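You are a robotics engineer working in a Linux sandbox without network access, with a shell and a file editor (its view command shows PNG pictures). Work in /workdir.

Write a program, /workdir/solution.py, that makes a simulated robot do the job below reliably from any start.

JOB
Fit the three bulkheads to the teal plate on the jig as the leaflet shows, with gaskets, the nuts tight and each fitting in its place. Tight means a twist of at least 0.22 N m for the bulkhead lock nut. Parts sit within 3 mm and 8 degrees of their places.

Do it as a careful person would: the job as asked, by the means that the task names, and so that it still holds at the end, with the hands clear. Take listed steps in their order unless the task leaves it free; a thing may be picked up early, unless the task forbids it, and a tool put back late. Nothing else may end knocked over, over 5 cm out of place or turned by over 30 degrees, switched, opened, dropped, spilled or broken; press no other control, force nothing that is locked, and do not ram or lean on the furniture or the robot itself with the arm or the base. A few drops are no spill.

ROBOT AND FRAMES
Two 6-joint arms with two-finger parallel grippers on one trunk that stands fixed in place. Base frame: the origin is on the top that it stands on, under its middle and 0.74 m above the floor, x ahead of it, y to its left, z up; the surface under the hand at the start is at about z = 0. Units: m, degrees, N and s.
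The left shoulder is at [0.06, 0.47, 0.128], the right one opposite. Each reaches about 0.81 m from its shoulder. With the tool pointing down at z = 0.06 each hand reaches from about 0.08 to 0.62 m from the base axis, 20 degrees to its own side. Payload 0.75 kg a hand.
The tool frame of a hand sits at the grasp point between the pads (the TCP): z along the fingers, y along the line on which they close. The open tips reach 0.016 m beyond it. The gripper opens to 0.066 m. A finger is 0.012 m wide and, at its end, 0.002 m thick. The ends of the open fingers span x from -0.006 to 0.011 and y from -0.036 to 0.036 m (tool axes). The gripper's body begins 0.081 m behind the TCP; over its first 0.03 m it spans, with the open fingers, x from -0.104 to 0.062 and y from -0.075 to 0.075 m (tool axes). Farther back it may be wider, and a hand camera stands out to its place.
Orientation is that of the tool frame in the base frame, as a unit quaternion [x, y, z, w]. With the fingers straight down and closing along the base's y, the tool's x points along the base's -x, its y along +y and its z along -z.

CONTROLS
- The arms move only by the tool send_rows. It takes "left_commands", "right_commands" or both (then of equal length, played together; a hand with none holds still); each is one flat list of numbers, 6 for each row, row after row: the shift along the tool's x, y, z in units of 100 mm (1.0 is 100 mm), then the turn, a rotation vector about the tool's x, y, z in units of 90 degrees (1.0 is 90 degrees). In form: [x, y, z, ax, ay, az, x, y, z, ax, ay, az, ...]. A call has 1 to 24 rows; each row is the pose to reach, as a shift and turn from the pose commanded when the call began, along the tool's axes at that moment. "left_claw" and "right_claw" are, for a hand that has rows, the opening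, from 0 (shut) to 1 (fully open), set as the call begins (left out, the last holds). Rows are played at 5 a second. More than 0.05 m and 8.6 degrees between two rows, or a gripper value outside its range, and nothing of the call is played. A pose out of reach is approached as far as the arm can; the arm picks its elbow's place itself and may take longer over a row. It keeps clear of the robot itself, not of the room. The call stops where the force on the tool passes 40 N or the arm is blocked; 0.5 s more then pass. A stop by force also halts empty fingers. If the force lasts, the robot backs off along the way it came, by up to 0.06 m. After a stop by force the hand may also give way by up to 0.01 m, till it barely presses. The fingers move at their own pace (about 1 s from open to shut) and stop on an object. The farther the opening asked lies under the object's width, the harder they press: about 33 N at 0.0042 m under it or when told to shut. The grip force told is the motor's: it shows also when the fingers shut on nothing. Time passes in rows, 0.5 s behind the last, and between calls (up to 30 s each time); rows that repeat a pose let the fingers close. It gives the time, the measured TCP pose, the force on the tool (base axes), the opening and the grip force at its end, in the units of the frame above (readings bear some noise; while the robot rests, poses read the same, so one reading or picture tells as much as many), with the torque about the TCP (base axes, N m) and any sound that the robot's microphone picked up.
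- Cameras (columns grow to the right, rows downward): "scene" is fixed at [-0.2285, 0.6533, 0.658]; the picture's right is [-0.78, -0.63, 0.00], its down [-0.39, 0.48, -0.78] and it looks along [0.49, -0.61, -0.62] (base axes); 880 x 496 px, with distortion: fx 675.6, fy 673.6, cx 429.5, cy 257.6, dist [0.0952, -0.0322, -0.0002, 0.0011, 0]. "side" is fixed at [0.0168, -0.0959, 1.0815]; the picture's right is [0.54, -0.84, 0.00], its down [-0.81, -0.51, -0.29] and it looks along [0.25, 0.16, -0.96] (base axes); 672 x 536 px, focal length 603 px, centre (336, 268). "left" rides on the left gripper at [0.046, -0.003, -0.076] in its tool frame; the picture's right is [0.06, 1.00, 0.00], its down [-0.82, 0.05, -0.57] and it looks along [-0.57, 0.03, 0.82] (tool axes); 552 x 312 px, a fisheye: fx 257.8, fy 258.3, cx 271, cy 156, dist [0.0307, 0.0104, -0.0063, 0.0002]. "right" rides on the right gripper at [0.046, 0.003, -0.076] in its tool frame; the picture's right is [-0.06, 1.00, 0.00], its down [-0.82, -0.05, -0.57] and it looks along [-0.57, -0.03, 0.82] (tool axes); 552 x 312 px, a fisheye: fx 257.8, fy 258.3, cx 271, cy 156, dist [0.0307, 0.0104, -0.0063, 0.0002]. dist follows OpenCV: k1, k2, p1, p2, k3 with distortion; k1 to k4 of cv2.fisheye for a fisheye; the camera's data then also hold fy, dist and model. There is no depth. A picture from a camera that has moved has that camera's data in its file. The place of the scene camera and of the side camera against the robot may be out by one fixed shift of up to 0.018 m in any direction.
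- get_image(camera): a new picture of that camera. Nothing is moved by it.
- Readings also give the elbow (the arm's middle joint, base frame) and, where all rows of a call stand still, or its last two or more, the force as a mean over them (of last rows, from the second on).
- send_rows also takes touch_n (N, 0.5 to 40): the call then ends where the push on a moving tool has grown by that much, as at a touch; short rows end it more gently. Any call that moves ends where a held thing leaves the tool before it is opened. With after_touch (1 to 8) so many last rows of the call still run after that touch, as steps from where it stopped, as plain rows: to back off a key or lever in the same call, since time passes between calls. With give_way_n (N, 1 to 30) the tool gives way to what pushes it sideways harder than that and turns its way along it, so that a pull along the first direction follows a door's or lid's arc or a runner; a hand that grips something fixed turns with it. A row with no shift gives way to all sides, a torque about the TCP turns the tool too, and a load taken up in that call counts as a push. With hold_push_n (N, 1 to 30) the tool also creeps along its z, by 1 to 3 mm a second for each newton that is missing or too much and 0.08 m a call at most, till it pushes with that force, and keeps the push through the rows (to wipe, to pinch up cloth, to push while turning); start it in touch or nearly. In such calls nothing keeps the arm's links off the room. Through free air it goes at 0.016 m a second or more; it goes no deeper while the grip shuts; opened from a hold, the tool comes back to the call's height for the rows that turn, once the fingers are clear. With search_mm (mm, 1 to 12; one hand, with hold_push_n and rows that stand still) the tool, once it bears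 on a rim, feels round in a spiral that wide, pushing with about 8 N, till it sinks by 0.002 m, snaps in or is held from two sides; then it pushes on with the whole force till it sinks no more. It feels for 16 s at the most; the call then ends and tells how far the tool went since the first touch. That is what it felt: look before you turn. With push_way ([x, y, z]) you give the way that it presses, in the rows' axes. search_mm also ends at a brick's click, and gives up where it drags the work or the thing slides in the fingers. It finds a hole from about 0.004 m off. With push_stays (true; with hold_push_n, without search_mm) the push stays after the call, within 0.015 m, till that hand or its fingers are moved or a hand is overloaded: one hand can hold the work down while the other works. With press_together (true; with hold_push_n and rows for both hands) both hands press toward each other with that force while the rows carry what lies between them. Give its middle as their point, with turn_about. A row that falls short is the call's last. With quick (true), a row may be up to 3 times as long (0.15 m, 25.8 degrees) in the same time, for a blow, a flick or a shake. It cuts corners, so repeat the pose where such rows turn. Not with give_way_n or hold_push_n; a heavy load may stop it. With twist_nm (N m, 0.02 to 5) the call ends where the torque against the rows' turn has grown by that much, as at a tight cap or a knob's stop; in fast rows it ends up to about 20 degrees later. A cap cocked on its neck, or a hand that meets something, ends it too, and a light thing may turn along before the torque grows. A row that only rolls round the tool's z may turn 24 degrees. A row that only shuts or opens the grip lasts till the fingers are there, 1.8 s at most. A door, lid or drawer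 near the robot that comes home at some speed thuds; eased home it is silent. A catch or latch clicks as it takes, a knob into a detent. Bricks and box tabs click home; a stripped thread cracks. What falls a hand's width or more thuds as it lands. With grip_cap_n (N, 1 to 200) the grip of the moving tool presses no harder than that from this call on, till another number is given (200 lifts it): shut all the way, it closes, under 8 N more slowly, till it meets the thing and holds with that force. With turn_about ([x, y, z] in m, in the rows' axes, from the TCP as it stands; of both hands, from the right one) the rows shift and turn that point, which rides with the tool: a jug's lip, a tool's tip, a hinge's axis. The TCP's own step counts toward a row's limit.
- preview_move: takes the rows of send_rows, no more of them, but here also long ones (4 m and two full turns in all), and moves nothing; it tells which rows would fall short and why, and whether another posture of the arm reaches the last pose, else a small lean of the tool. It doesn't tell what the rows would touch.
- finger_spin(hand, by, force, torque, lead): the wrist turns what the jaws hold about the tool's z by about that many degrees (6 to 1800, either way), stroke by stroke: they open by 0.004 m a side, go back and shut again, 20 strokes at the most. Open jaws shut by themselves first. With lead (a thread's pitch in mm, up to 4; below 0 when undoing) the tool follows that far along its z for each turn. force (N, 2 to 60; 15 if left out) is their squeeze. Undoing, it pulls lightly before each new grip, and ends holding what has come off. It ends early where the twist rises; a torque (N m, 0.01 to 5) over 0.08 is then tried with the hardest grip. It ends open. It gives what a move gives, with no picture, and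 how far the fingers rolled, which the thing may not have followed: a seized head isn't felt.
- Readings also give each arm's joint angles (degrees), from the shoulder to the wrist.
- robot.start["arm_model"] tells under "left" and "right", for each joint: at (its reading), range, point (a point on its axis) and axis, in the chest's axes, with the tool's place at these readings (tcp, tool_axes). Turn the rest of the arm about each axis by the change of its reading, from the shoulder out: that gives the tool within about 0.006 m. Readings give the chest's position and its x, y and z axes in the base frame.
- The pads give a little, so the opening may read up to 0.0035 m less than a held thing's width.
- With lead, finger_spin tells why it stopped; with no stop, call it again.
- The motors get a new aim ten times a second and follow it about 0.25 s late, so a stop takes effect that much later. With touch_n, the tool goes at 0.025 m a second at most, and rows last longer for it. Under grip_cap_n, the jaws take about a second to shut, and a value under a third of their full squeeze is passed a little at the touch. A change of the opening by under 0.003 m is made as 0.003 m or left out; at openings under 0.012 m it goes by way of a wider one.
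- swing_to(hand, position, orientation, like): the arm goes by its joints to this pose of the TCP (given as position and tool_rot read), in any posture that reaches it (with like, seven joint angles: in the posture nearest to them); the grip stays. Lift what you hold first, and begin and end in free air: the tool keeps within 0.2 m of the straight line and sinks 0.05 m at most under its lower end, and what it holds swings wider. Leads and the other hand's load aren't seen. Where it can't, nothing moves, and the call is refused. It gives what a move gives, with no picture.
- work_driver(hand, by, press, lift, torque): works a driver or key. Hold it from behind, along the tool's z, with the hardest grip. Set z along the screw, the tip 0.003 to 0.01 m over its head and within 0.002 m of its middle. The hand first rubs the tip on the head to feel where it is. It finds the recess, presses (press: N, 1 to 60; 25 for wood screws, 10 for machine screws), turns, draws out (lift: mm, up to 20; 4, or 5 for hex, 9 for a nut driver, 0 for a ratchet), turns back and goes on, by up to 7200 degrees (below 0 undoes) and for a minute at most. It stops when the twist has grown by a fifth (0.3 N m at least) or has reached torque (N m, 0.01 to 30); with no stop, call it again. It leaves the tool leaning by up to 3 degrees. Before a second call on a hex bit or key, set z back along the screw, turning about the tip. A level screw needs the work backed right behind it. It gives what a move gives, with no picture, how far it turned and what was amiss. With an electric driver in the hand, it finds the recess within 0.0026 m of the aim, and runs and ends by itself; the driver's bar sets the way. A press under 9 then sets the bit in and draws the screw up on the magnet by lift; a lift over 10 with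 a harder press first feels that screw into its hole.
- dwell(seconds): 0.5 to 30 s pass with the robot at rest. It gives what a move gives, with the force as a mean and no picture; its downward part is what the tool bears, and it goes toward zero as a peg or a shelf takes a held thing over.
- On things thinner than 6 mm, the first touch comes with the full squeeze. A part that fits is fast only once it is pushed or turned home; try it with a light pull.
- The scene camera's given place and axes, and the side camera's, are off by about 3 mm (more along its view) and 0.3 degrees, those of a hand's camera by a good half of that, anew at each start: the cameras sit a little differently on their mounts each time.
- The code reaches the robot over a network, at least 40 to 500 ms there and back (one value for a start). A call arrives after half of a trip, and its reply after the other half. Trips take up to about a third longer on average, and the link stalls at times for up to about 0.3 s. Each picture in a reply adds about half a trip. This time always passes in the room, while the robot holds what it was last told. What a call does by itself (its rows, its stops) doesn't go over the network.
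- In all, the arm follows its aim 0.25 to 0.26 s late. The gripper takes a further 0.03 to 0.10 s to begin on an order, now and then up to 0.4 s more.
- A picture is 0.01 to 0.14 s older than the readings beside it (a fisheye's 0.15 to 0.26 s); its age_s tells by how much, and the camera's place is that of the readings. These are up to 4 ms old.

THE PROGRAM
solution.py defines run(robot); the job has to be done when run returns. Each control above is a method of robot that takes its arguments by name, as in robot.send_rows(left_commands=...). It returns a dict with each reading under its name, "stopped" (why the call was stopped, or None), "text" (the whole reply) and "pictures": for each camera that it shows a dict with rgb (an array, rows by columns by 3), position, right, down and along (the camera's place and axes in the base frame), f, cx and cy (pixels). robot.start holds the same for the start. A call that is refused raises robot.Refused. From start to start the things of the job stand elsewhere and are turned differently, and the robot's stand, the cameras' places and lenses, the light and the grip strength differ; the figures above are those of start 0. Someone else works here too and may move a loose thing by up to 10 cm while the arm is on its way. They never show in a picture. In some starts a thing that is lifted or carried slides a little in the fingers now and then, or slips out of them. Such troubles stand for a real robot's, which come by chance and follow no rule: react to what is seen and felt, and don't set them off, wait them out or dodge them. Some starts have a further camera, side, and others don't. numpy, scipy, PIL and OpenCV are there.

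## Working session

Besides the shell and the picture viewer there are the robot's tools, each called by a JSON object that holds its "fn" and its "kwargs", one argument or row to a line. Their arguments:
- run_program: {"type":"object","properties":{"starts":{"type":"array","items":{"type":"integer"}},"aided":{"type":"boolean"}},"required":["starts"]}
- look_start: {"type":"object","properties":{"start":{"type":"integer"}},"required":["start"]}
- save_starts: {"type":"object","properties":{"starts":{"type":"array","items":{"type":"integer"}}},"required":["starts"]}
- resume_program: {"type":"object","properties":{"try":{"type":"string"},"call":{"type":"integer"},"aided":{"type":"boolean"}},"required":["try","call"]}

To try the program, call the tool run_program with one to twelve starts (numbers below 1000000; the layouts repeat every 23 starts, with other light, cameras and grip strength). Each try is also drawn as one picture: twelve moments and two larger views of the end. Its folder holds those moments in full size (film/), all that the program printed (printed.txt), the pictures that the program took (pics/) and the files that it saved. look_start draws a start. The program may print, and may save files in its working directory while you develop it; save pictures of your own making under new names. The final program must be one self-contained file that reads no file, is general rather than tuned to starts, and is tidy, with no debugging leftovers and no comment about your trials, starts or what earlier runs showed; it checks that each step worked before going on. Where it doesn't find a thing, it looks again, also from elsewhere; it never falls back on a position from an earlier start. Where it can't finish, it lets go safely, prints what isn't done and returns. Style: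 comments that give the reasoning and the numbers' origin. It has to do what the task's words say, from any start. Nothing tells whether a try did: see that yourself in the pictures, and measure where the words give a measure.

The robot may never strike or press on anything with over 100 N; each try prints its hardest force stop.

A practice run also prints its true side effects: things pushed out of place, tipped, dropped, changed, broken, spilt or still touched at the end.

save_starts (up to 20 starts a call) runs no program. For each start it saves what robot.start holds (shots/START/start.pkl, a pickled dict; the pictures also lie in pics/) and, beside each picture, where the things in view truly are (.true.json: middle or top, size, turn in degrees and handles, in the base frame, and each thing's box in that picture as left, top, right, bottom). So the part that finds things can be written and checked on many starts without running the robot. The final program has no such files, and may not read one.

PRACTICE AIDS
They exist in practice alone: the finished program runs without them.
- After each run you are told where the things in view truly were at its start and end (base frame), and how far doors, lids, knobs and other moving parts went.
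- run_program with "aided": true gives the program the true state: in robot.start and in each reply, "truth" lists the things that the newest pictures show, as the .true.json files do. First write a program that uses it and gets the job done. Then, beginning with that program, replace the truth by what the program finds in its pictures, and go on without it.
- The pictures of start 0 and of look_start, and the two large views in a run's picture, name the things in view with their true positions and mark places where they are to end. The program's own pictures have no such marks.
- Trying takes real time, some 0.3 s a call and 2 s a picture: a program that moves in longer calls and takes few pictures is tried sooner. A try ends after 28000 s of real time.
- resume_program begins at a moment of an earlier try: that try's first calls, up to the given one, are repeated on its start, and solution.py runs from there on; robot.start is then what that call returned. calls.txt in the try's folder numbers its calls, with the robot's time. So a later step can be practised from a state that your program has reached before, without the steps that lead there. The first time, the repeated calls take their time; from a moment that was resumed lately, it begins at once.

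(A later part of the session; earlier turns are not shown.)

```bash
cd /workdir && cat src/b_shapes.py src/c_view.py
```

```text
# ---------------------------------------------------------------- shapes (sizes given in mm)

# Typical colours, for a table of (185, 183, 175). "shade" is the inside of the white valve.
PALETTE = dict(table=(185, 183, 175), wood=(175, 140, 100), orange=(190, 95, 35), red=(175, 60, 40),
               teal=(55, 140, 132), black=(42, 42, 44), grey=(80, 82, 88), blue=(35, 65, 135),
               white=(215, 213, 208), shade=(110, 108, 104))
COLOUR = {name: number for number, name in enumerate(PALETTE)}
LOG_COLOUR = np.log(np.array(list(PALETTE.values())) + 8.0)
FAR = 9.0  # the depth of a ray that hits nothing


class Circle:
    def __init__(self, diameter, x=0):
        self.radius, self.centre = diameter / 2 * MM, np.array([x * MM, 0])

    def span(self, eye, rays):
        """The depths at which rays enter and leave the outline, seen along z."""
        off = eye[:2] - self.centre
        a, b = np.maximum((rays[:, :2] ** 2).sum(1), 1e-12), rays[:, :2] @ off
        root = b * b - a * (off @ off - self.radius ** 2)
        half = np.sqrt(np.maximum(root, 0))
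        return np.where(root > 0, (-b - half) / a, FAR), np.where(root > 0, (half - b) / a, -FAR)

    def rim(self, spacing):
        """Points on the outline and its directions there."""
        turns = np.linspace(0, 2 * np.pi, max(16, int(2 * np.pi * self.radius / spacing)), endpoint=False)
        out = np.c_[np.cos(turns), np.sin(turns)]
        return self.centre + self.radius * out, out[:, ::-1] * [-1, 1]

    def uprights(self, eye):
        """Where the upright edges of the silhouette stand."""
        off = eye[:2] - self.centre
        if norm(off) < 1.2 * self.radius:
            return np.zeros((0, 2))
        turns = np.arctan2(off[1], off[0]) + np.array([1, -1]) * np.arccos(self.radius / norm(off))
        return self.centre + self.radius * np.c_[np.cos(turns), np.sin(turns)]


class Polygon:
    """Convex and anticlockwise; the methods are those of Circle."""

    def __init__(self, corners):
        self.corners = np.array(corners) * MM
        self.sides = np.roll(self.corners, -1, 0) - self.corners
        self.normals = unit(self.sides[:, ::-1] * [1, -1])

    def span(self, eye, rays):
        slope = rays[:, :2] @ self.normals.T + 1e-12
        depth = (self.normals * (self.corners - eye[:2])).sum(1) / slope
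        return np.where(slope < 0, depth, -FAR).max(1), np.where(slope > 0, depth, FAR).min(1)

    def rim(self, spacing):
        points = [np.linspace(corner, corner + side, int(norm(side) / spacing) + 3)[1:-1]
                  for corner, side in zip(self.corners, self.sides)]
        return np.vstack(points), np.repeat(unit(self.sides), [len(p) for p in points], 0)

    def uprights(self, eye):
        return self.corners


def hexagon(flats, x=0):
    turns = (np.arange(6) + 0.5) * 60 * DEG
    return Polygon(np.c_[np.cos(turns), np.sin(turns)] * flats / np.sqrt(3) + [x, 0])


def box(length, width, x=0):
    return Polygon(np.array([[1, -1], [1, 1], [-1, 1], [-1, -1]]) * [length / 2, width / 2] + [x, 0])


class Solid:
    """An outline drawn up from z0 to z1, less its holes."""

    def __init__(self, colour, z0, z1, outer, *holes):
        # The inner walls of the valve and of the jig's pockets lie in deep shade.
        self.colour, self.inner = COLOUR[colour], COLOUR[dict(white="shade", orange="black").get(colour, colour)]
        self.z0, self.z1, self.outer, self.holes = z0 * MM, z1 * MM, outer, holes
        spacing = (6 if len(outer.rim(3 * MM)[0]) > 100 else 3) * MM
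        rims = [outer.rim(spacing)] + [hole.rim(3 * MM) for hole in holes]
        flat, ways = (np.vstack(column) for column in zip(*rims))
        self.points = np.vstack([np.insert(flat, 2, z, 1) for z in (self.z0, self.z1)])
        self.ways = np.tile(np.insert(ways, 2, 0, 1), (2, 1))

    def hit(self, eye, rays):
        """Depth and colour of what each ray meets first."""
        # Seen from nearly above, the side of a black flange mirrors the ground and only its top shows.
        mirrors = self.colour == COLOUR["black"] and self.z0 == 0 and norm(eye[:2]) < 0.5 * eye[2]
        ends = (np.array([[self.z1 - 0.01 * MM if mirrors else self.z0], [self.z1]]) - eye[2]) / (rays[:, 2] + 1e-12)
        near, far = self.outer.span(eye, rays)
        near, far = np.maximum(near, ends.min(0)), np.minimum(far, ends.max(0))
        colour = np.full(len(rays), self.colour)
        for hole in self.holes:
            enter, leave = hole.span(eye, rays)
            inside = (enter <= near) & (near < leave)
            near[inside], colour[inside] = leave[inside], self.inner
        return np.where((0 < near) & (near < far), near, FAR), colour

    def edges(self, eye):
        """Points that may lie on an edge as seen from the eye, and the edge's direction."""
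        feet = self.outer.uprights(eye)
        heights = np.arange(self.z0 + 1.5 * MM, self.z1 - 1 * MM, 3 * MM)
        points = np.c_[np.repeat(feet, len(heights), 0), np.tile(heights, len(feet))]
        return np.vstack([self.points, points]), np.vstack([self.ways, np.tile(Z, (len(points), 1))])


def turned_part(colour, stages, *holes):
    """Round stages, each a diameter and the height where it ends."""
    floors = [0] + [top for _, top in stages]
    return [Solid(colour, floor, top, Circle(diameter), *holes) for floor, (diameter, top) in zip(floors, stages)]


# Measured from close pictures. Each origin is in the middle of the underside; the long things
# lie along x, and the valve's handle is at +x. Deep bores are left out: they are as dark as their rims.
PITCH = 85
STATIONS = (-PITCH, 0, PITCH)
SHAPES = dict(
    jig=[Solid("wood", 0, 18, box(280, 88.7))]
    + [Solid("orange", 18, 24, hexagon(54, x), hexagon(46, x)) for x in STATIONS],
    bulkhead=[Solid("black", 0, 8, hexagon(44)), Solid("black", 8, 32, Circle(27.7))],
    gasket=turned_part("red", [(44, 4)], Circle(30)),
    plate=[Solid("teal", 0, 8, box(250, 58), *[Circle(31, x) for x in STATIONS])],
    nut=turned_part("black", [(46, 4), (40, 15)], Circle(30.5)),
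    barb=turned_part("grey", [(20, 29), (30, 42), (17.7, 73)]),
    pipe=turned_part("blue", [(20, 72), (28.5, 95)]),
    valve=turned_part("white", [(20, 26), (28.5, 38), (36, 65)])
    + [Solid("shade", 65, 66, Circle(20.5)), Solid("white", 65, 88, Circle(29), Circle(20.5)),
       Solid("white", 47, 57, box(9, 10, 21.5)), Solid("red", 30, 74, box(8, 10, 30))])


class Part:
    def __init__(self, kind, T):
        self.kind, self.T, self.solids = kind, T, SHAPES[kind]
        self.cloud = np.vstack([solid.points for solid in self.solids])
        self.middle = (self.cloud.min(0) + self.cloud.max(0)) / 2
        self.radius = norm(self.cloud - self.middle).max() + 2 * MM
        self.height = self.cloud[:, 2].max()
        # The share of its outline that a picture bore out, and what is fair: white hardly shows on the table.
        self.score, self.fair, self.distance = 0.0, 0.45 if kind == "valve" else 0.6, FAR

    def seen_in(self, view):
        self.distance = norm(self.centre() - view.eye)
        return self

    def worth(self):
        """A near picture tells more than a far one."""
        return self.score - self.fair - self.distance

    def centre(self):
        return apply(self.T, self.middle)

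    def points(self):
        return apply(self.T, self.cloud)


def cast(parts, eye, rays):
    """Depth, colour and index of the part that each ray meets first."""
    depth, colour, who = np.full(len(rays), FAR), np.zeros(len(rays), int), np.full(len(rays), -1)
    for index, part in enumerate(parts):
        off = part.centre() - eye
        near = np.nonzero(off @ off - (rays @ off) ** 2 < part.radius ** 2)[0]
        own_eye, own_rays = apply(inverse(part.T), eye), rays[near] @ part.T[:3, :3]
        for solid in part.solids if len(near) else []:
            its_depth, its_colour = solid.hit(own_eye, own_rays)
            nearer = its_depth < depth[near]
            hits = near[nearer]
            depth[hits], colour[hits], who[hits] = its_depth[nearer], its_colour[nearer], index
    return depth, colour, who


# ---------------------------------------------------------------- pictures

# The silhouette of one finger, from its back over the tip to its far edge (tool frame, y from
# the pad), and further points that take in the knuckle. Triangulated from the hand cameras.
FINGER = np.array([[21.5, 24, -43], [9.15, 0.3, 16.45], [-0.45, -0.4, 14.7], [-22.9, 5.5, -50.7]]) * MM
KNUCKLE = np.array([[-20, 6, -66], [10, 90, -72], [33, 90, -49], [32, 20, -48], [22.5, 20, -34]]) * MM
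TIPS = np.array([3, 0, 15.5]) * MM  # the middle between the fingertips
EDGE = np.dtype([("own", float, 3), ("pixel", float, 2), ("normal", float, 2), ("inside", int), ("outside", int)])


def camera_pose(picture):
    turn = Rotation.from_matrix(np.c_[picture["right"], picture["down"], picture["along"]])
    return pose(picture["position"], turn.as_rotvec())


def sample(image, pixels, how=cv2.INTER_LINEAR):
    pixels = pixels.astype(np.float32)
    return cv2.remap(image, pixels[..., 0], pixels[..., 1], how, borderMode=cv2.BORDER_REPLICATE)


def step_weights(edges):
    """Weights on the log colours that make the expected step across each edge count 1.

    Where the hue changes, brightness counts little: shadows change that as well. Dark things are
    the exception, since their sides mirror the hue of what is round them."""
    step = LOG_COLOUR[edges["outside"]] - LOG_COLOUR[edges["inside"]]
    grey = step.mean(1, keepdims=True)
    weights = step - grey * np.where((norm(step - grey) > 0.3) & (edges["inside"] != COLOUR["black"]), 0.9, 0)[:, None]
    return weights / (weights * step).sum(1, keepdims=True)


def agreement(misfit, edges):
    """The share of an outline that is borne out; a misfit of 0.8 pixels counts half."""
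    return (0.5 ** ((misfit / 0.8) ** 2)).sum() / max(len(edges), 15)


def faint(edges):
    """White on the table: by the light it is the brighter or the darker of the two."""
    return (edges["inside"] == COLOUR["white"]) & (edges["outside"] == COLOUR["table"])


class View:
    """A picture of a hand's fisheye camera. T is the camera's pose, q the arm's reading."""

    def __init__(self, picture, arm, q, mount):
        self.arm, self.q, self.gap, self.T, self.colours = arm, q, arm.gap, mount, None
        self.focal = np.array([picture["f"], picture["fy"]])
        self.middle, self.bend = np.array([picture["cx"], picture["cy"]]), picture["dist"]
        # Blur mixes light, not pixel values, so edges lie true only in linear light.
        self.light = cv2.GaussianBlur((picture["rgb"].astype(np.float32) / 255) ** 2.2, (0, 0), 0.6)
        self.logs = np.log(255 * self.light ** (1 / 2.2) + 8)
        rows, columns = np.indices(self.light.shape[:2])
        free = (np.hypot(columns - self.middle[0], rows - self.middle[1]) < 1.09 * self.focal[0]).astype(np.uint8)
        for corners in self.fingers(np.vstack([FINGER[1:], KNUCKLE])):
            border = np.linspace(corners, np.roll(corners, -1, 0), 8, axis=1).reshape(-1, 3)
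            cv2.fillPoly(free, [self.project(border).round().astype(np.int32)], 0)
        self.free = cv2.erode(free, np.ones((7, 7), np.uint8), borderValue=0) > 0

    def fingers(self, points):
        return [(points + self.gap / 2 * Y) * [1, side, 1] for side in (1, -1)]

    @property
    def eye(self):
        return self.T[:3, 3]

    def stretch(self, angle):
        return 1 + np.polyval([*self.bend[::-1], 0], angle * angle)

    def project(self, points):
        seen = (np.asarray(points) - self.eye) @ self.T[:3, :3]
        angle = np.minimum(np.arctan2(norm(seen[..., :2]), seen[..., 2]), 1.5)
        return unit(seen[..., :2]) * (angle * self.stretch(angle))[..., None] * self.focal + self.middle

    def rays(self, pixels):
        off = (np.atleast_2d(pixels) - self.middle) / self.focal
        angle = norm(off)
        for _ in range(5):
            angle = norm(off) / self.stretch(angle)
        return np.c_[unit(off) * np.sin(angle)[:, None], np.cos(angle)] @ self.T[:3, :3].T

    def at_height(self, pixels, z):
        rays = self.rays(pixels)
        return self.eye + rays * ((z - self.eye[2]) / np.minimum(rays[:, 2:], -1e-3))

    def pixels(self, part, length):
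        """How long a length looks at the part, within what is worth searching."""
        return np.clip(length * self.focal[0] / norm(part.centre() - self.eye), 5, 24)

    def shows(self, pixels):
        column, row = np.clip(np.round(pixels), 0, np.array(self.free.shape[::-1]) - 1).astype(int).T
        return self.free[row, column]

    def outline(self, part, others=()):
        """The part's visible edges between two colours; the normals point off the part."""
        own_eye = apply(inverse(part.T), self.eye)
        own, ways = (np.vstack(column) for column in zip(*[solid.edges(own_eye) for solid in part.solids]))
        points = apply(part.T, own)
        keep = self.shows(self.project(points))
        own, points, ways = own[keep], points[keep], ways[keep] @ part.T[:3, :3].T
        rays = unit(points - self.eye)
        across = unit(np.cross(rays, ways))
        # Two rays graze the edge, and two more make sure that no other edge is within 1.6 pixels.
        fan = rays + np.array([-1.6, -0.05, 0.05, 1.6])[:, None, None] / self.focal[0] * across
        parts = [part] + [other for other in others if other is not part]
        depth, colour, who = (a.reshape(4, -1) for a in cast(parts, self.eye, unit(fan.reshape(-1, 3))))
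        first = depth[1] < depth[2]
        keep = ((colour[0] == colour[1]) & (colour[1] != colour[2]) & (colour[2] == colour[3])
                & (abs(depth[1:3].min(0) - norm(points - self.eye)) < 3 * MM) & (np.where(first, who[1], who[2]) == 0))
        edges = np.zeros(len(own), EDGE)
        edges["own"], edges["pixel"] = own, self.project(points)
        edges["normal"] = self.normals(points, ways, across * np.where(first, 1, -1)[:, None])
        edges["inside"], edges["outside"] = np.where(first, colour[1:3], colour[2:0:-1])
        return edges[keep]

    def normals(self, points, ways, outward):
        pixels = self.project(points)
        normals = unit(self.project(points + 1e-4 * ways) - pixels)[:, ::-1] * [1, -1]
        return normals * np.sign(((self.project(points + 1e-4 * outward) - pixels) * normals).sum(1))[:, None]

    def best_shift(self, edges, reach):
        """The shift in the picture that lays the edges best on colour steps, and how well (0 to 1)."""
        edges = edges[::len(edges) // 120 + 1]
        steps = np.arange(-reach, reach + 1, 1.5)
        shifts = np.stack(np.meshgrid(steps, steps), -1).reshape(-1, 2)
        out, inn = (sample(self.logs, (edges["pixel"] + side * edges["normal"])[:, None] + shifts) for side in (1.7, -1.7))
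        strength = ((out - inn) * step_weights(edges)[:, None]).sum(2)
        strength[faint(edges)] = abs(strength[faint(edges)])
        scores = np.clip(strength / 0.6, -0.3, 1).mean(0)
        return shifts[scores.argmax()], scores.max()

    def match(self, edges, reach):
        """Moves each edge along its normal to the nearest step of its kind; drops those with none."""
        if not len(edges):
            return edges
        offsets = np.arange(-reach - 2, reach + 2.01, 0.5)
        line = edges["pixel"][:, None] + edges["normal"][:, None] * offsets[:, None]
        light, logs = sample(self.light, line, cv2.INTER_CUBIC), sample(self.logs, line)
        strength = ((logs[:, 8:] - logs[:, :-8]) * step_weights(edges)[:, None]).sum(2)
        strength[faint(edges)] = abs(strength[faint(edges)])
        offsets, each = offsets[4:-4], np.arange(len(edges))
        best = np.argmax(np.minimum(strength, 1) * (1 - 0.4 * (offsets / reach) ** 2) + 0.05 * strength, 1)
        # Near that step the edge is where the light changes fastest, to a part of a pixel.
        level = (light * unit(light[each, best + 8] - light[each, best])[:, None]).sum(2)
        slope = level[:, 6:-2] - level[:, 2:-6]
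        peak = np.argmax(np.where(abs(np.arange(len(offsets)) - best[:, None]) <= 3, slope, -9), 1).clip(1, len(offsets) - 2)
        before, top, after = (slope[each, peak + k] for k in (-1, 0, 1))
        offset = offsets[peak] + 0.25 * (before - after) / np.minimum(before - 2 * top + after, -1e-6)
        found = edges.copy()
        found["pixel"] += found["normal"] * offset[:, None]
        return found[(strength[each, best] > 0.2) & (top >= np.maximum(before, after))]

    def misfit(self, points, found):
        """Pixels from the found edges to their points, and how that changes as a point shifts."""
        def along_normal(moved):
            return ((self.project(moved) - found["pixel"]) * found["normal"]).sum(-1)

        misfit = along_normal(points)
        return misfit, ((along_normal(points + 1e-5 * np.eye(3)[:, None]) - misfit) / 1e-5).T

    def rate(self, part, others):
        edges = self.outline(part, others)
        found = self.match(edges, 2)
        return agreement(self.misfit(apply(part.T, found["own"]), found)[0], edges)

    def finger_edges(self):
        """The outline of the open fingers; T has to be the camera's pose in the tool frame."""
        pieces = []
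        for side, corners in zip((1, -1), self.fingers(FINGER)):
            for a, b, span in zip(corners, corners[1:], ((0.3, 0.95, 14), (0.3, 0.7, 3), (0.06, 0.6, 14))):
                edges = np.zeros(span[2], EDGE)
                edges["own"] = a + np.linspace(*span)[:, None] * (b - a)
                edges["pixel"], edges["inside"] = self.project(edges["own"]), COLOUR["black"]
                way = unit(self.project(edges["own"] + 1e-4 * (b - a)) - edges["pixel"])
                edges["normal"] = way[:, ::-1] * [-side, side]
                pieces.append(edges)
        return np.concatenate(pieces)


def fit(view, parts, others, doubt, reaches, shifts=None):
    """Lays the parts' outlines on the picture's edges by robust least squares.

    The unknowns are a twist of the camera, a twist of each part, and by how many pixels each
    outline looks too wide. doubt is the covariance of the twists. The parts and the view are
    moved; the twists are returned with their new covariance. Each part's score becomes the
    share of its outline that is borne out."""
    camera, starts, count = view.T, [part.T for part in parts], len(doubt)
    prior = block_diag(np.linalg.inv(doubt), np.eye(len(parts)) / 0.2 ** 2)
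    unknown = np.zeros(len(prior))
    for reach in reaches:
        outlines = [view.outline(part, others) for part in parts]
        for edges, shift in zip(outlines, shifts or []):
            edges["pixel"] += shift
        matches = [view.match(edges, reach) for edges in outlines]
        for round_ in range(3):
            normal, gradient = prior.copy(), prior @ unknown
            for k, (part, found) in enumerate(zip(parts, matches)):
                points = apply(part.T, found["own"])
                misfit, slope = view.misfit(points, found)
                misfit += unknown[count + k]
                J = np.zeros((len(found), len(unknown)))
                J[:, :6] = -np.c_[slope, np.cross(points - view.eye, slope)]
                J[:, 6 * k + 6:6 * k + 12] = np.c_[slope, np.cross(points - part.T[:3, 3], slope)]
                J[:, count + k] = 1
                # Neighbouring points err alike, so an outline counts as 60 points of half a pixel at most.
                weight = min(1, 60 / max(len(found), 1)) / 0.5 ** 2 / np.where(faint(found), 4, 1)
                if round_ or not shifts:
                    weight = weight / (1 + (3 * misfit / reach) ** 2)
                normal += J.T @ (J * weight[:, None])
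                gradient += J.T @ (weight * misfit)
                part.score = agreement(misfit, outlines[k])
            unknown -= np.linalg.solve(normal, gradient)
            view.T = nudge(camera, unknown[:6])
            for k, part in enumerate(parts):
                part.T = nudge(starts[k], unknown[6 * k + 6:6 * k + 12])
        shifts = None
    return unknown[:count], np.linalg.inv(normal)[:count, :count]
```

```bash
cd /workdir && cat src/d_scene.py
```

```text
# ---------------------------------------------------------------- what lies where

COUNT = dict(bulkhead=3, gasket=3, plate=1, nut=3, barb=1, pipe=1, valve=1)
FITTINGS = ("valve", "pipe", "barb")  # from left to right, as the leaflet shows them from above
WARM, DARK = ("red", "orange"), ("black", "grey")
# Blobs of these colours hint at these kinds, if their area (square mm) is plausible.
HINTS = {("teal",): dict(plate=(5000, 22000)), ("blue",): dict(pipe=(250, 4000)),
         WARM: dict(gasket=(300, 1600), valve=(25, 900)), ("white",): dict(valve=(150, 4000)),
         DARK: dict(bulkhead=(700, 5000), nut=(400, 5000), barb=(200, 5000))}
# What a colour may pass for in gloss or shadow.
ALIKE = dict(black=DARK + ("shade",), grey=DARK + ("shade",), blue=DARK + ("blue",), red=WARM, teal=("teal",),
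             white=("white", "table", "shade"), shade=DARK + ("white", "table", "shade"))
# Heights (mm) of what a thing may lie on: its rest or board, or the table.
LEVELS = dict(gasket=(17, 0), plate=(20, 0))
# Headings to try for a standing part; round ones need one.
HEADINGS = dict(bulkhead=(0, 20, 40), plate=range(0, 180, 6), valve=range(0, 360, 30))
# Other ways to rest, as the axis' angle from upright and a spin about the axis. They follow from
# the shapes: two rims touch the table, or the valve's body and an edge of its handle, or its handle alone.
TOPPLED = dict(pipe=((86.6, 0),), barb=((90, 0), (80, 0), (101, 0)), valve=((90, 67), (90, -67), (90, 0)),
               bulkhead=((108, 0), (180, 0), (180, 30)), nut=((105, 0), (180, 0)))
# The leaflet's ink, by which its stand is found. It is 0.42 m wide, 0.265 m high and leans back by 0.16 m.
INK = np.array([[" .:#".index(mark) for mark in row] for row in (
    " :....:........:::...       ",
    " .     :.   :::   .:.:    . ",
    "       .    :::   ....   .. ",
    "                            ",
    " ####:: ..: .  : .   .###:. ",
    "     .  .::::..::#:: .::##: ",
    "                            ",
    "      ..     .       ...... ",
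    " .   .#:.                   ",
    "               . .          ",
    "  :  .  ..: . .###:: ###### ",
    " :##:#. ::#.:  .::##.:::::: ",
    "          ..:               ",
    "                            ")], np.float32)
PLAY = np.array([0.4 * MM, 0.4 * MM, 0.3 * MM, 0.3 * DEG, 0.3 * DEG, 1.5 * DEG])  # of a part in its seat, one sigma
TOP = np.mgrid[-0.12:0.62:0.006, -0.75:0.75:0.006, 0:1].reshape(3, -1).T  # a grid over the table


def upright(part):
    return part.T[2, 2] > np.cos(25 * DEG)


def looseness(part):
    """How far (one sigma) a part that lies about may be from where it is thought to be."""
    if abs(part.T[2, 2]) < 0.9:
        return np.array([20 * MM, 20 * MM, 2 * MM, 4 * DEG, 4 * DEG, 20 * DEG])
    height = 4 * MM if part.kind in FITTINGS else 0.2 * MM  # fittings may stand on an 8 mm board
    return np.array([20 * MM, 20 * MM, height, 0.2 * DEG, 0.2 * DEG, (20 if part.kind in HEADINGS else 0.01) * DEG])


def in_reach_zone(points):
    """The top in front of the robot, without the arms' and the trunk's feet."""
    x, y = points[..., 0], abs(points[..., 1])
    return (-0.12 < x) & (x < 0.62) & (y < 0.75) & (np.hypot(x - 0.06, y - 0.47) > 0.1) & (np.hypot(x, y) > 0.06)


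def colours_of(view, names):
    """The pixels whose nearest colour of the palette is one of these, with the table as white."""
    if view.colours is None:
        rows, columns = np.indices(view.free.shape)[:, ::4, ::4].reshape(2, -1)
        on_top = in_reach_zone(view.at_height(np.c_[columns, rows], 0)) & view.free[rows, columns]
        logs = view.logs[rows, columns][on_top if on_top.sum() > 50 else view.free[rows, columns]]
        table = np.median(logs[logs[:, 2] >= np.percentile(logs[:, 2], 60)], 0)
        off = (view.logs - table + LOG_COLOUR[0]).astype(np.float32)[:, :, None] - LOG_COLOUR.astype(np.float32)
        view.colours = np.where(view.free, ((off ** 2).sum(3) - 2.5 * off.mean(3) ** 2).argmin(2), -1)
    return np.isin(view.colours, [COLOUR[name] for name in names]).astype(np.uint8)


def filled(view, part, others):
    """The share of the part's face that is in sight and has about its colour."""
    left, top, width, height = cv2.boundingRect(hull(view, part.points()))
    step = int(np.sqrt(width * height) / 30) + 1
    pixels = np.mgrid[left:left + width:step, top:top + height:step].reshape(2, -1).T
    pixels = pixels[view.shows(pixels)]
    rays = view.rays(pixels)
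    depth, colour, who = cast([part], view.eye, rays)
    clear, good = depth < cast(others, view.eye, rays)[0] + 5 * MM, np.zeros(len(pixels), bool)
    for name, alike in ALIKE.items():
        good |= (colour == COLOUR[name]) & (colours_of(view, alike)[pixels[:, 1], pixels[:, 0]] > 0)
    return (good & clear).sum() / max((who == 0).sum(), 1)


def hull(view, points):
    return cv2.convexHull(view.project(points).round().astype(np.int32))


def find_leaflet(views):
    """Points all over the leaflet's face: slides its ink along each plane that it may stand in."""
    up, across = np.meshgrid(np.linspace(0.965, 0.035, len(INK)), np.arange(0.55, -0.55, -0.015), indexing="ij")
    strip, inks, best = np.stack([0.16 * up, across, 0.265 * up], -1), [], (0, np.zeros((0, 3)))
    for view in views:
        thin = cv2.morphologyEx(view.logs.mean(2), cv2.MORPH_BLACKHAT, np.ones((21, 21), np.uint8))
        inks.append(cv2.GaussianBlur(np.minimum(thin, 0.7) * view.free, (0, 0), 3).astype(np.float32))
    for x in np.arange(0.3, 0.62, 0.01):
        for heading in np.arange(-24, 25, 3) * DEG:
            points = apply(pose(x * X, heading * Z), strip)
            seen = sum(sample(ink, view.project(points)) for view, ink in zip(views, inks))
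            scores = cv2.matchTemplate(seen, INK, cv2.TM_CCOEFF_NORMED)[0]
            if scores.max() > best[0]:
                best = scores.max(), points[:, scores.argmax():scores.argmax() + INK.shape[1]].reshape(-1, 3)
    return best


class Scene:
    """Finds and follows the parts, and calibrates the arms on them as a Kalman filter would."""

    def __init__(self, robot, arms):
        self.robot, self.arms = robot, arms
        self.jig, self.loose, self.built, self.leaflet = None, [], [], np.zeros((0, 3))
        self.votes = np.zeros((3, len(TOP)))  # how often each spot was seen, as wood, and as bare table
        # The filter's state: the errors of both arms, then the pose of the jig.
        self.doubt = np.diag(np.r_[ARM_DOUBT, ARM_DOUBT, 0.05, 0.05, 1e-5, 1e-5, 1e-5, 0.2] ** 2)
        for arm in arms:
            picture = robot.start["pictures"][arm.name]
            arm.given_mount = arm.mount = inverse(arm.chain(arm.q)[0]) @ camera_pose(picture)
            arm.sight = View(picture, arm, arm.q, arm.mount)  # for working out what a pose would show
            self.find_mount(arm.sight)

    def everything(self):
        return ([self.jig] if self.jig else []) + self.built + self.loose + [arm.held for arm in self.arms if arm.held]

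    @staticmethod
    def find_mount(view):
        """The camera sits up to some millimetres off its given place; the open fingers tell by how much."""
        arm, shift = view.arm, np.zeros(3)
        if arm.mount is not arm.given_mount or view.gap < OPEN - 1 * MM:
            return
        for reach in (9, 6, 4, 2):
            edges = view.finger_edges()
            found = view.match(edges, reach)
            for _ in range(3):
                misfit, slope = view.misfit(found["own"], found)
                weighted = slope.T / (1 + (3 * misfit / reach) ** 2)
                shift += np.linalg.solve(weighted @ slope + np.eye(3) / 0.005 ** 2, weighted @ misfit)
                view.T = pose(shift) @ arm.given_mount
        if (abs(misfit) < 0.8).sum() > 0.7 * len(edges):
            arm.mount = view.T

    def photo(self, arm):
        picture = self.robot.get_image(camera=arm.name)["pictures"][arm.name]
        view = View(picture, arm, arm.unchain(camera_pose(picture) @ inverse(arm.given_mount)), arm.mount)
        self.find_mount(view)
        self.place(view)
        return view

    def block(self, arm):
        return np.arange(len(ARM_DOUBT)) + self.arms.index(arm) * len(ARM_DOUBT)

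    def place(self, view):
        """Gives the view its pose, and forgets the part of the arm's error that was another posture's."""
        arm, rest = view.arm, self.block(view.arm)[POSTURE_REST]
        arm.errors[POSTURE_REST] = self.doubt[rest] = self.doubt[:, rest] = 0
        self.doubt[rest, rest] = ARM_DOUBT[POSTURE_REST] ** 2
        view.T = arm.tool(view.q) @ arm.mount
        if arm.held:
            arm.held.T = arm.tool(view.q) @ arm.hold

    def influence(self, view):
        """How the twists of the camera and of the jig depend on the filter's state."""
        G, to_camera = np.zeros((12, len(self.doubt))), lever(view.T[:3, :3] @ -inverse(view.arm.mount)[:3, 3])
        G[:6, self.block(view.arm)], G[6:, -6:] = to_camera @ view.arm.sensitivity(view.q), np.eye(6)
        return G

    def keep(self, G, before, twists, after):
        """Hands what a fit found out about the camera and the jig on to the filter's state."""
        gain = self.doubt @ G.T @ np.linalg.inv(before)
        self.doubt -= gain @ (before - after) @ gain.T
        self.doubt = (self.doubt + self.doubt.T) / 2
        for arm in self.arms:
            arm.errors += gain[self.block(arm)] @ twists

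    def calibrate(self, view):
        """Learns from the jig and from what is built on it, if the view shows enough. Tells whether it did."""
        parts, camera, G = [self.jig] + self.built, view.T, self.influence(view)
        for part in self.built:
            part.T = self.jig.T @ part.seat
        before, poses = G @ self.doubt @ G.T, [part.T for part in parts]
        outlines = [view.outline(part, self.everything()) for part in parts]
        counts = [len(edges) for edges in outlines]
        view.score = 0
        if sum(counts) < 60:
            return False
        # The built parts go with the jig, but for their play.
        tied = block_diag(np.eye(6), np.vstack([lever((part.T - self.jig.T)[:3, 3]) for part in parts]))
        doubt = tied @ before @ tied.T + np.diag(np.r_[np.zeros(12), np.tile(PLAY, len(self.built))] ** 2)
        spread = np.sqrt(np.trace(before[3:6, 3:6]) + np.trace(before[6:9, 6:9]) / norm(self.jig.centre() - view.eye) ** 2)
        shift, _ = view.best_shift(np.concatenate(outlines), np.clip(3 * spread * view.focal[0], 4, 30))
        twists, after = fit(view, parts, self.everything(), doubt, (6, 4, 2, 2), [shift] * len(parts))
        view.score = np.average([part.score for part in parts], weights=counts)
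        if view.score < 0.4:
            view.T = camera
            for part, T in zip(parts, poses):
                part.T = T
            return False
        self.keep(G, before, twists[:12], after[:12, :12])
        return True

    def in_hand(self, view, fresh=False):
        """Measures how the held part sits in the fingers. Later views only count if it has clearly slid."""
        arm, part, others = view.arm, view.arm.held, self.everything()
        tool = view.T @ inverse(arm.mount)
        part.T, part.score, axes = tool @ arm.hold, 0.0, block_diag(tool[:3, :3], tool[:3, :3])
        as_was, edges = view.rate(part, others), view.outline(part, others)
        # The pads set it sideways; it may slide between them and swivel about the fingertips.
        sigmas = np.array([0.8 * MM, 0.4 * MM, 0.8 * MM, 0.5 * DEG, 1 * DEG, 2 * DEG]) * (1 if fresh else [4, 1, 4, 1, 4, 2])
        if part.kind not in HEADINGS:
            sigmas[5] = 0.01 * DEG
        slack = lever((part.T - tool @ pose(TIPS))[:3, 3]) @ axes * sigmas
        if len(edges) >= 12:
            doubt = block_diag(1e-12 * np.eye(6), slack @ slack.T)
            fit(view, [part], others, doubt, (5, 3, 2), [view.best_shift(edges, 6 if fresh else 15)[0]])
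        if part.score > max(0.6 * part.fair, as_was + (0 if fresh else 0.25)):
            note("hold", as_was, part.score, twist_between(arm.hold, inverse(tool) @ part.T) / np.repeat([MM, DEG], 3))
            arm.hold = inverse(tool) @ part.T
        else:
            part.T, part.score = tool @ arm.hold, as_was
        return part.score

    def learn(self, view, parts):
        """Fits the camera and the given loose parts together and keeps what that tells."""
        G = self.influence(view)[:6]
        before = G @ self.doubt @ G.T
        doubt = block_diag(before, *[np.diag(looseness(part) ** 2) for part in parts])
        twists, after = fit(view, parts, self.everything(), doubt, (3, 2))
        self.keep(G, before, twists[:6], after[:6, :6])

    def trial(self, view, part, reach, doubt=None):
        """Moves one part to where the picture shows it, if that is within so many pixels, and scores it."""
        G, camera, others = self.influence(view)[:6], view.T, self.everything()
        edges, part.score = view.outline(part, others), 0.0
        if len(edges) >= 12:
            doubt = block_diag(G @ self.doubt @ G.T, np.diag((looseness(part) if doubt is None else doubt) ** 2))
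            fit(view, [part], others, doubt, (5, 3, 2), [view.best_shift(edges, reach)[0]])
        view.T = camera
        return part.score

    def blobs(self, view, colours):
        """Middle (pixels) and area (square mm) of the patches of these colours that nothing known explains."""
        mask, numbers = colours_of(view, colours), [COLOUR[name] for name in colours]
        for part in self.everything():
            if any(solid.colour in numbers for solid in part.solids):
                cv2.fillConvexPoly(mask, hull(view, part.points()), 0)
                cv2.polylines(mask, [hull(view, part.points())], True, 0, 5)
        _, _, stats, middles = cv2.connectedComponentsWithStats(mask)
        for pixels, middle in zip(stats[1:, cv2.CC_STAT_AREA], middles[1:]):
            spot = view.at_height(middle, 0.015)[0]
            distance = norm(spot - view.eye)
            printed = len(self.leaflet) and cv2.pointPolygonTest(hull(view, self.leaflet), tuple(middle), False) > 0
            if pixels >= 10 and in_reach_zone(spot) and distance < 0.55 and not printed:
                yield middle, pixels * (distance / view.focal[0] / MM) ** 2

    @staticmethod
    def guesses(view, kind, colours, middle, toppled):
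        """The part in each of its resting poses, with its coloured piece at the blob's middle."""
        if toppled:
            rests = [pose(turn=heading * DEG * Z) @ pose(turn=tilt * DEG * Y) @ pose(turn=spin * DEG * Z)
                     for tilt, spin in TOPPLED.get(kind, ()) for heading in range(0, 360 if tilt < 180 else 1, 20)]
        else:
            rests = [pose(turn=heading * DEG * Z) for heading in HEADINGS.get(kind, (0,))]
        coloured = np.vstack([solid.points for solid in SHAPES[kind] if solid.colour in [COLOUR[name] for name in colours]])
        for rest in rests:
            for level in LEVELS.get(kind, (0,)):
                part = Part(kind, rest)
                part.T = raised(rest, level * MM - part.points()[:, 2].min())
                anchor = apply(part.T, (coloured.min(0) + coloured.max(0)) / 2)
                part.T = pose(view.at_height(middle, anchor[2])[0] - anchor) @ part.T
                yield part

    def best_of(self, view, guesses, share=0.8):
        """The guess that fits the picture best, of those with such a share of them in sight."""
        ranked = []
        for part in guesses:
            if view.shows(view.project(part.points())).mean() > share:
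                edges = view.outline(part)
                if len(edges) >= 20:
                    ranked.append((view.best_shift(edges, view.pixels(part, 12 * MM))[1], part))
        ranked = [part for rating, part in sorted(ranked, key=lambda entry: -entry[0]) if rating > 0.3]
        best = [part for kind in SHAPES for part in [part for part in ranked if part.kind == kind][:2]]
        return max(best, key=lambda part: self.trial(view, part, view.pixels(part, 12 * MM)), default=None)

    def find_jig(self, view):
        """Any ring of the pockets' size may be any of the three; the jig lies about across the robot."""
        rings = [view.at_height(middle, 24 * MM)[0] * [1, 1, 0] for middle, area in self.blobs(view, WARM) if 150 < area < 2000]
        jig = self.best_of(view, (Part("jig", pose(ring, heading * DEG * Z) @ pose(x * MM * X))
                                  for ring in rings for x in STATIONS for heading in range(-114, -65, 6)), 0.7)
        self.jig = jig if jig and jig.score > 0.6 else None

    def in_sight(self, view, part):
        return (norm(part.centre() - view.eye) < 0.5 and view.shows(view.project(part.points())).mean() > 0.8
                and len(view.outline(part, self.everything())) > 0.8 * len(view.outline(part)))

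    def missing(self):
        kinds = [part.kind for part in self.everything()]
        return [kind for kind, count in COUNT.items() if kinds.count(kind) < count]

    def notice(self, views):
        """Takes in what pictures show of the loose parts: standing ones first, toppled ones if any are missing."""
        self.confirm(views)
        for toppled in (False, True):
            sought = self.missing() if toppled else COUNT
            for view in views:
                self.place(view)
                for colours, kinds in HINTS.items():
                    for middle, area in list(self.blobs(view, colours)):
                        fitting = [kind for kind, (least, most) in kinds.items() if kind in sought and least < area < most]
                        part = self.best_of(view, (guess for kind in fitting for guess in self.guesses(view, kind, colours, middle, toppled)))
                        if part and part.score > part.fair and filled(view, part, self.everything()) > 0.65:
                            self.add(part.seen_in(view))
            self.confirm(views)

    def recognise(self, view, part):
        """A list of the part as this view shows it, or an empty one. From afar nut and bulkhead look alike."""
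        guesses = [Part(part.kind, part.T)]
        if part.kind in ("nut", "bulkhead") and upright(part):
            guesses += [Part(kind, part.T @ pose(turn=heading * DEG * Z)) for kind, heading in (("nut", 0), ("bulkhead", 20), ("bulkhead", 40))]
        again = self.best_of(view, guesses, 0.5)
        return [again.seen_in(view)] if again and again.score > 0.6 * again.fair and filled(view, again, []) > 0.5 else []

    def confirm(self, views):
        """Keeps each loose part that most of the views with it in sight bear out, as the best of them shows it."""
        for part in list(self.loose):
            found, expected = [], []
            for view in views:
                self.place(view)
                if self.in_sight(view, part):
                    expected.append(view)
            self.loose.remove(part)
            for view in expected:
                self.place(view)
                found += self.recognise(view, part)
            if 2 * len(found) > len(expected) or not expected:
                self.add(max(found or [part], key=Part.worth))

    def add(self, part):
        """Of two parts on one spot only the better seen one is real."""
        rivals = [other for other in self.loose if norm((other.centre() - part.centre())[:2]) < 35 * MM]
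        if all(other.worth() < part.worth() for other in rivals):
            self.loose = [other for other in self.loose if other not in rivals] + [part]

    def vote(self, view):
        pixels = view.project(TOP + 8 * MM * Z)
        seen = np.nonzero(view.shows(pixels) & (norm(TOP - view.eye) < 0.5))[0]
        column, row = pixels[seen].round().astype(int).T
        self.votes[:, seen] += [np.ones(len(seen)), colours_of(view, ["wood"])[row, column],
                                colours_of(view, ["table", "white", "shade"])[row, column]]
```

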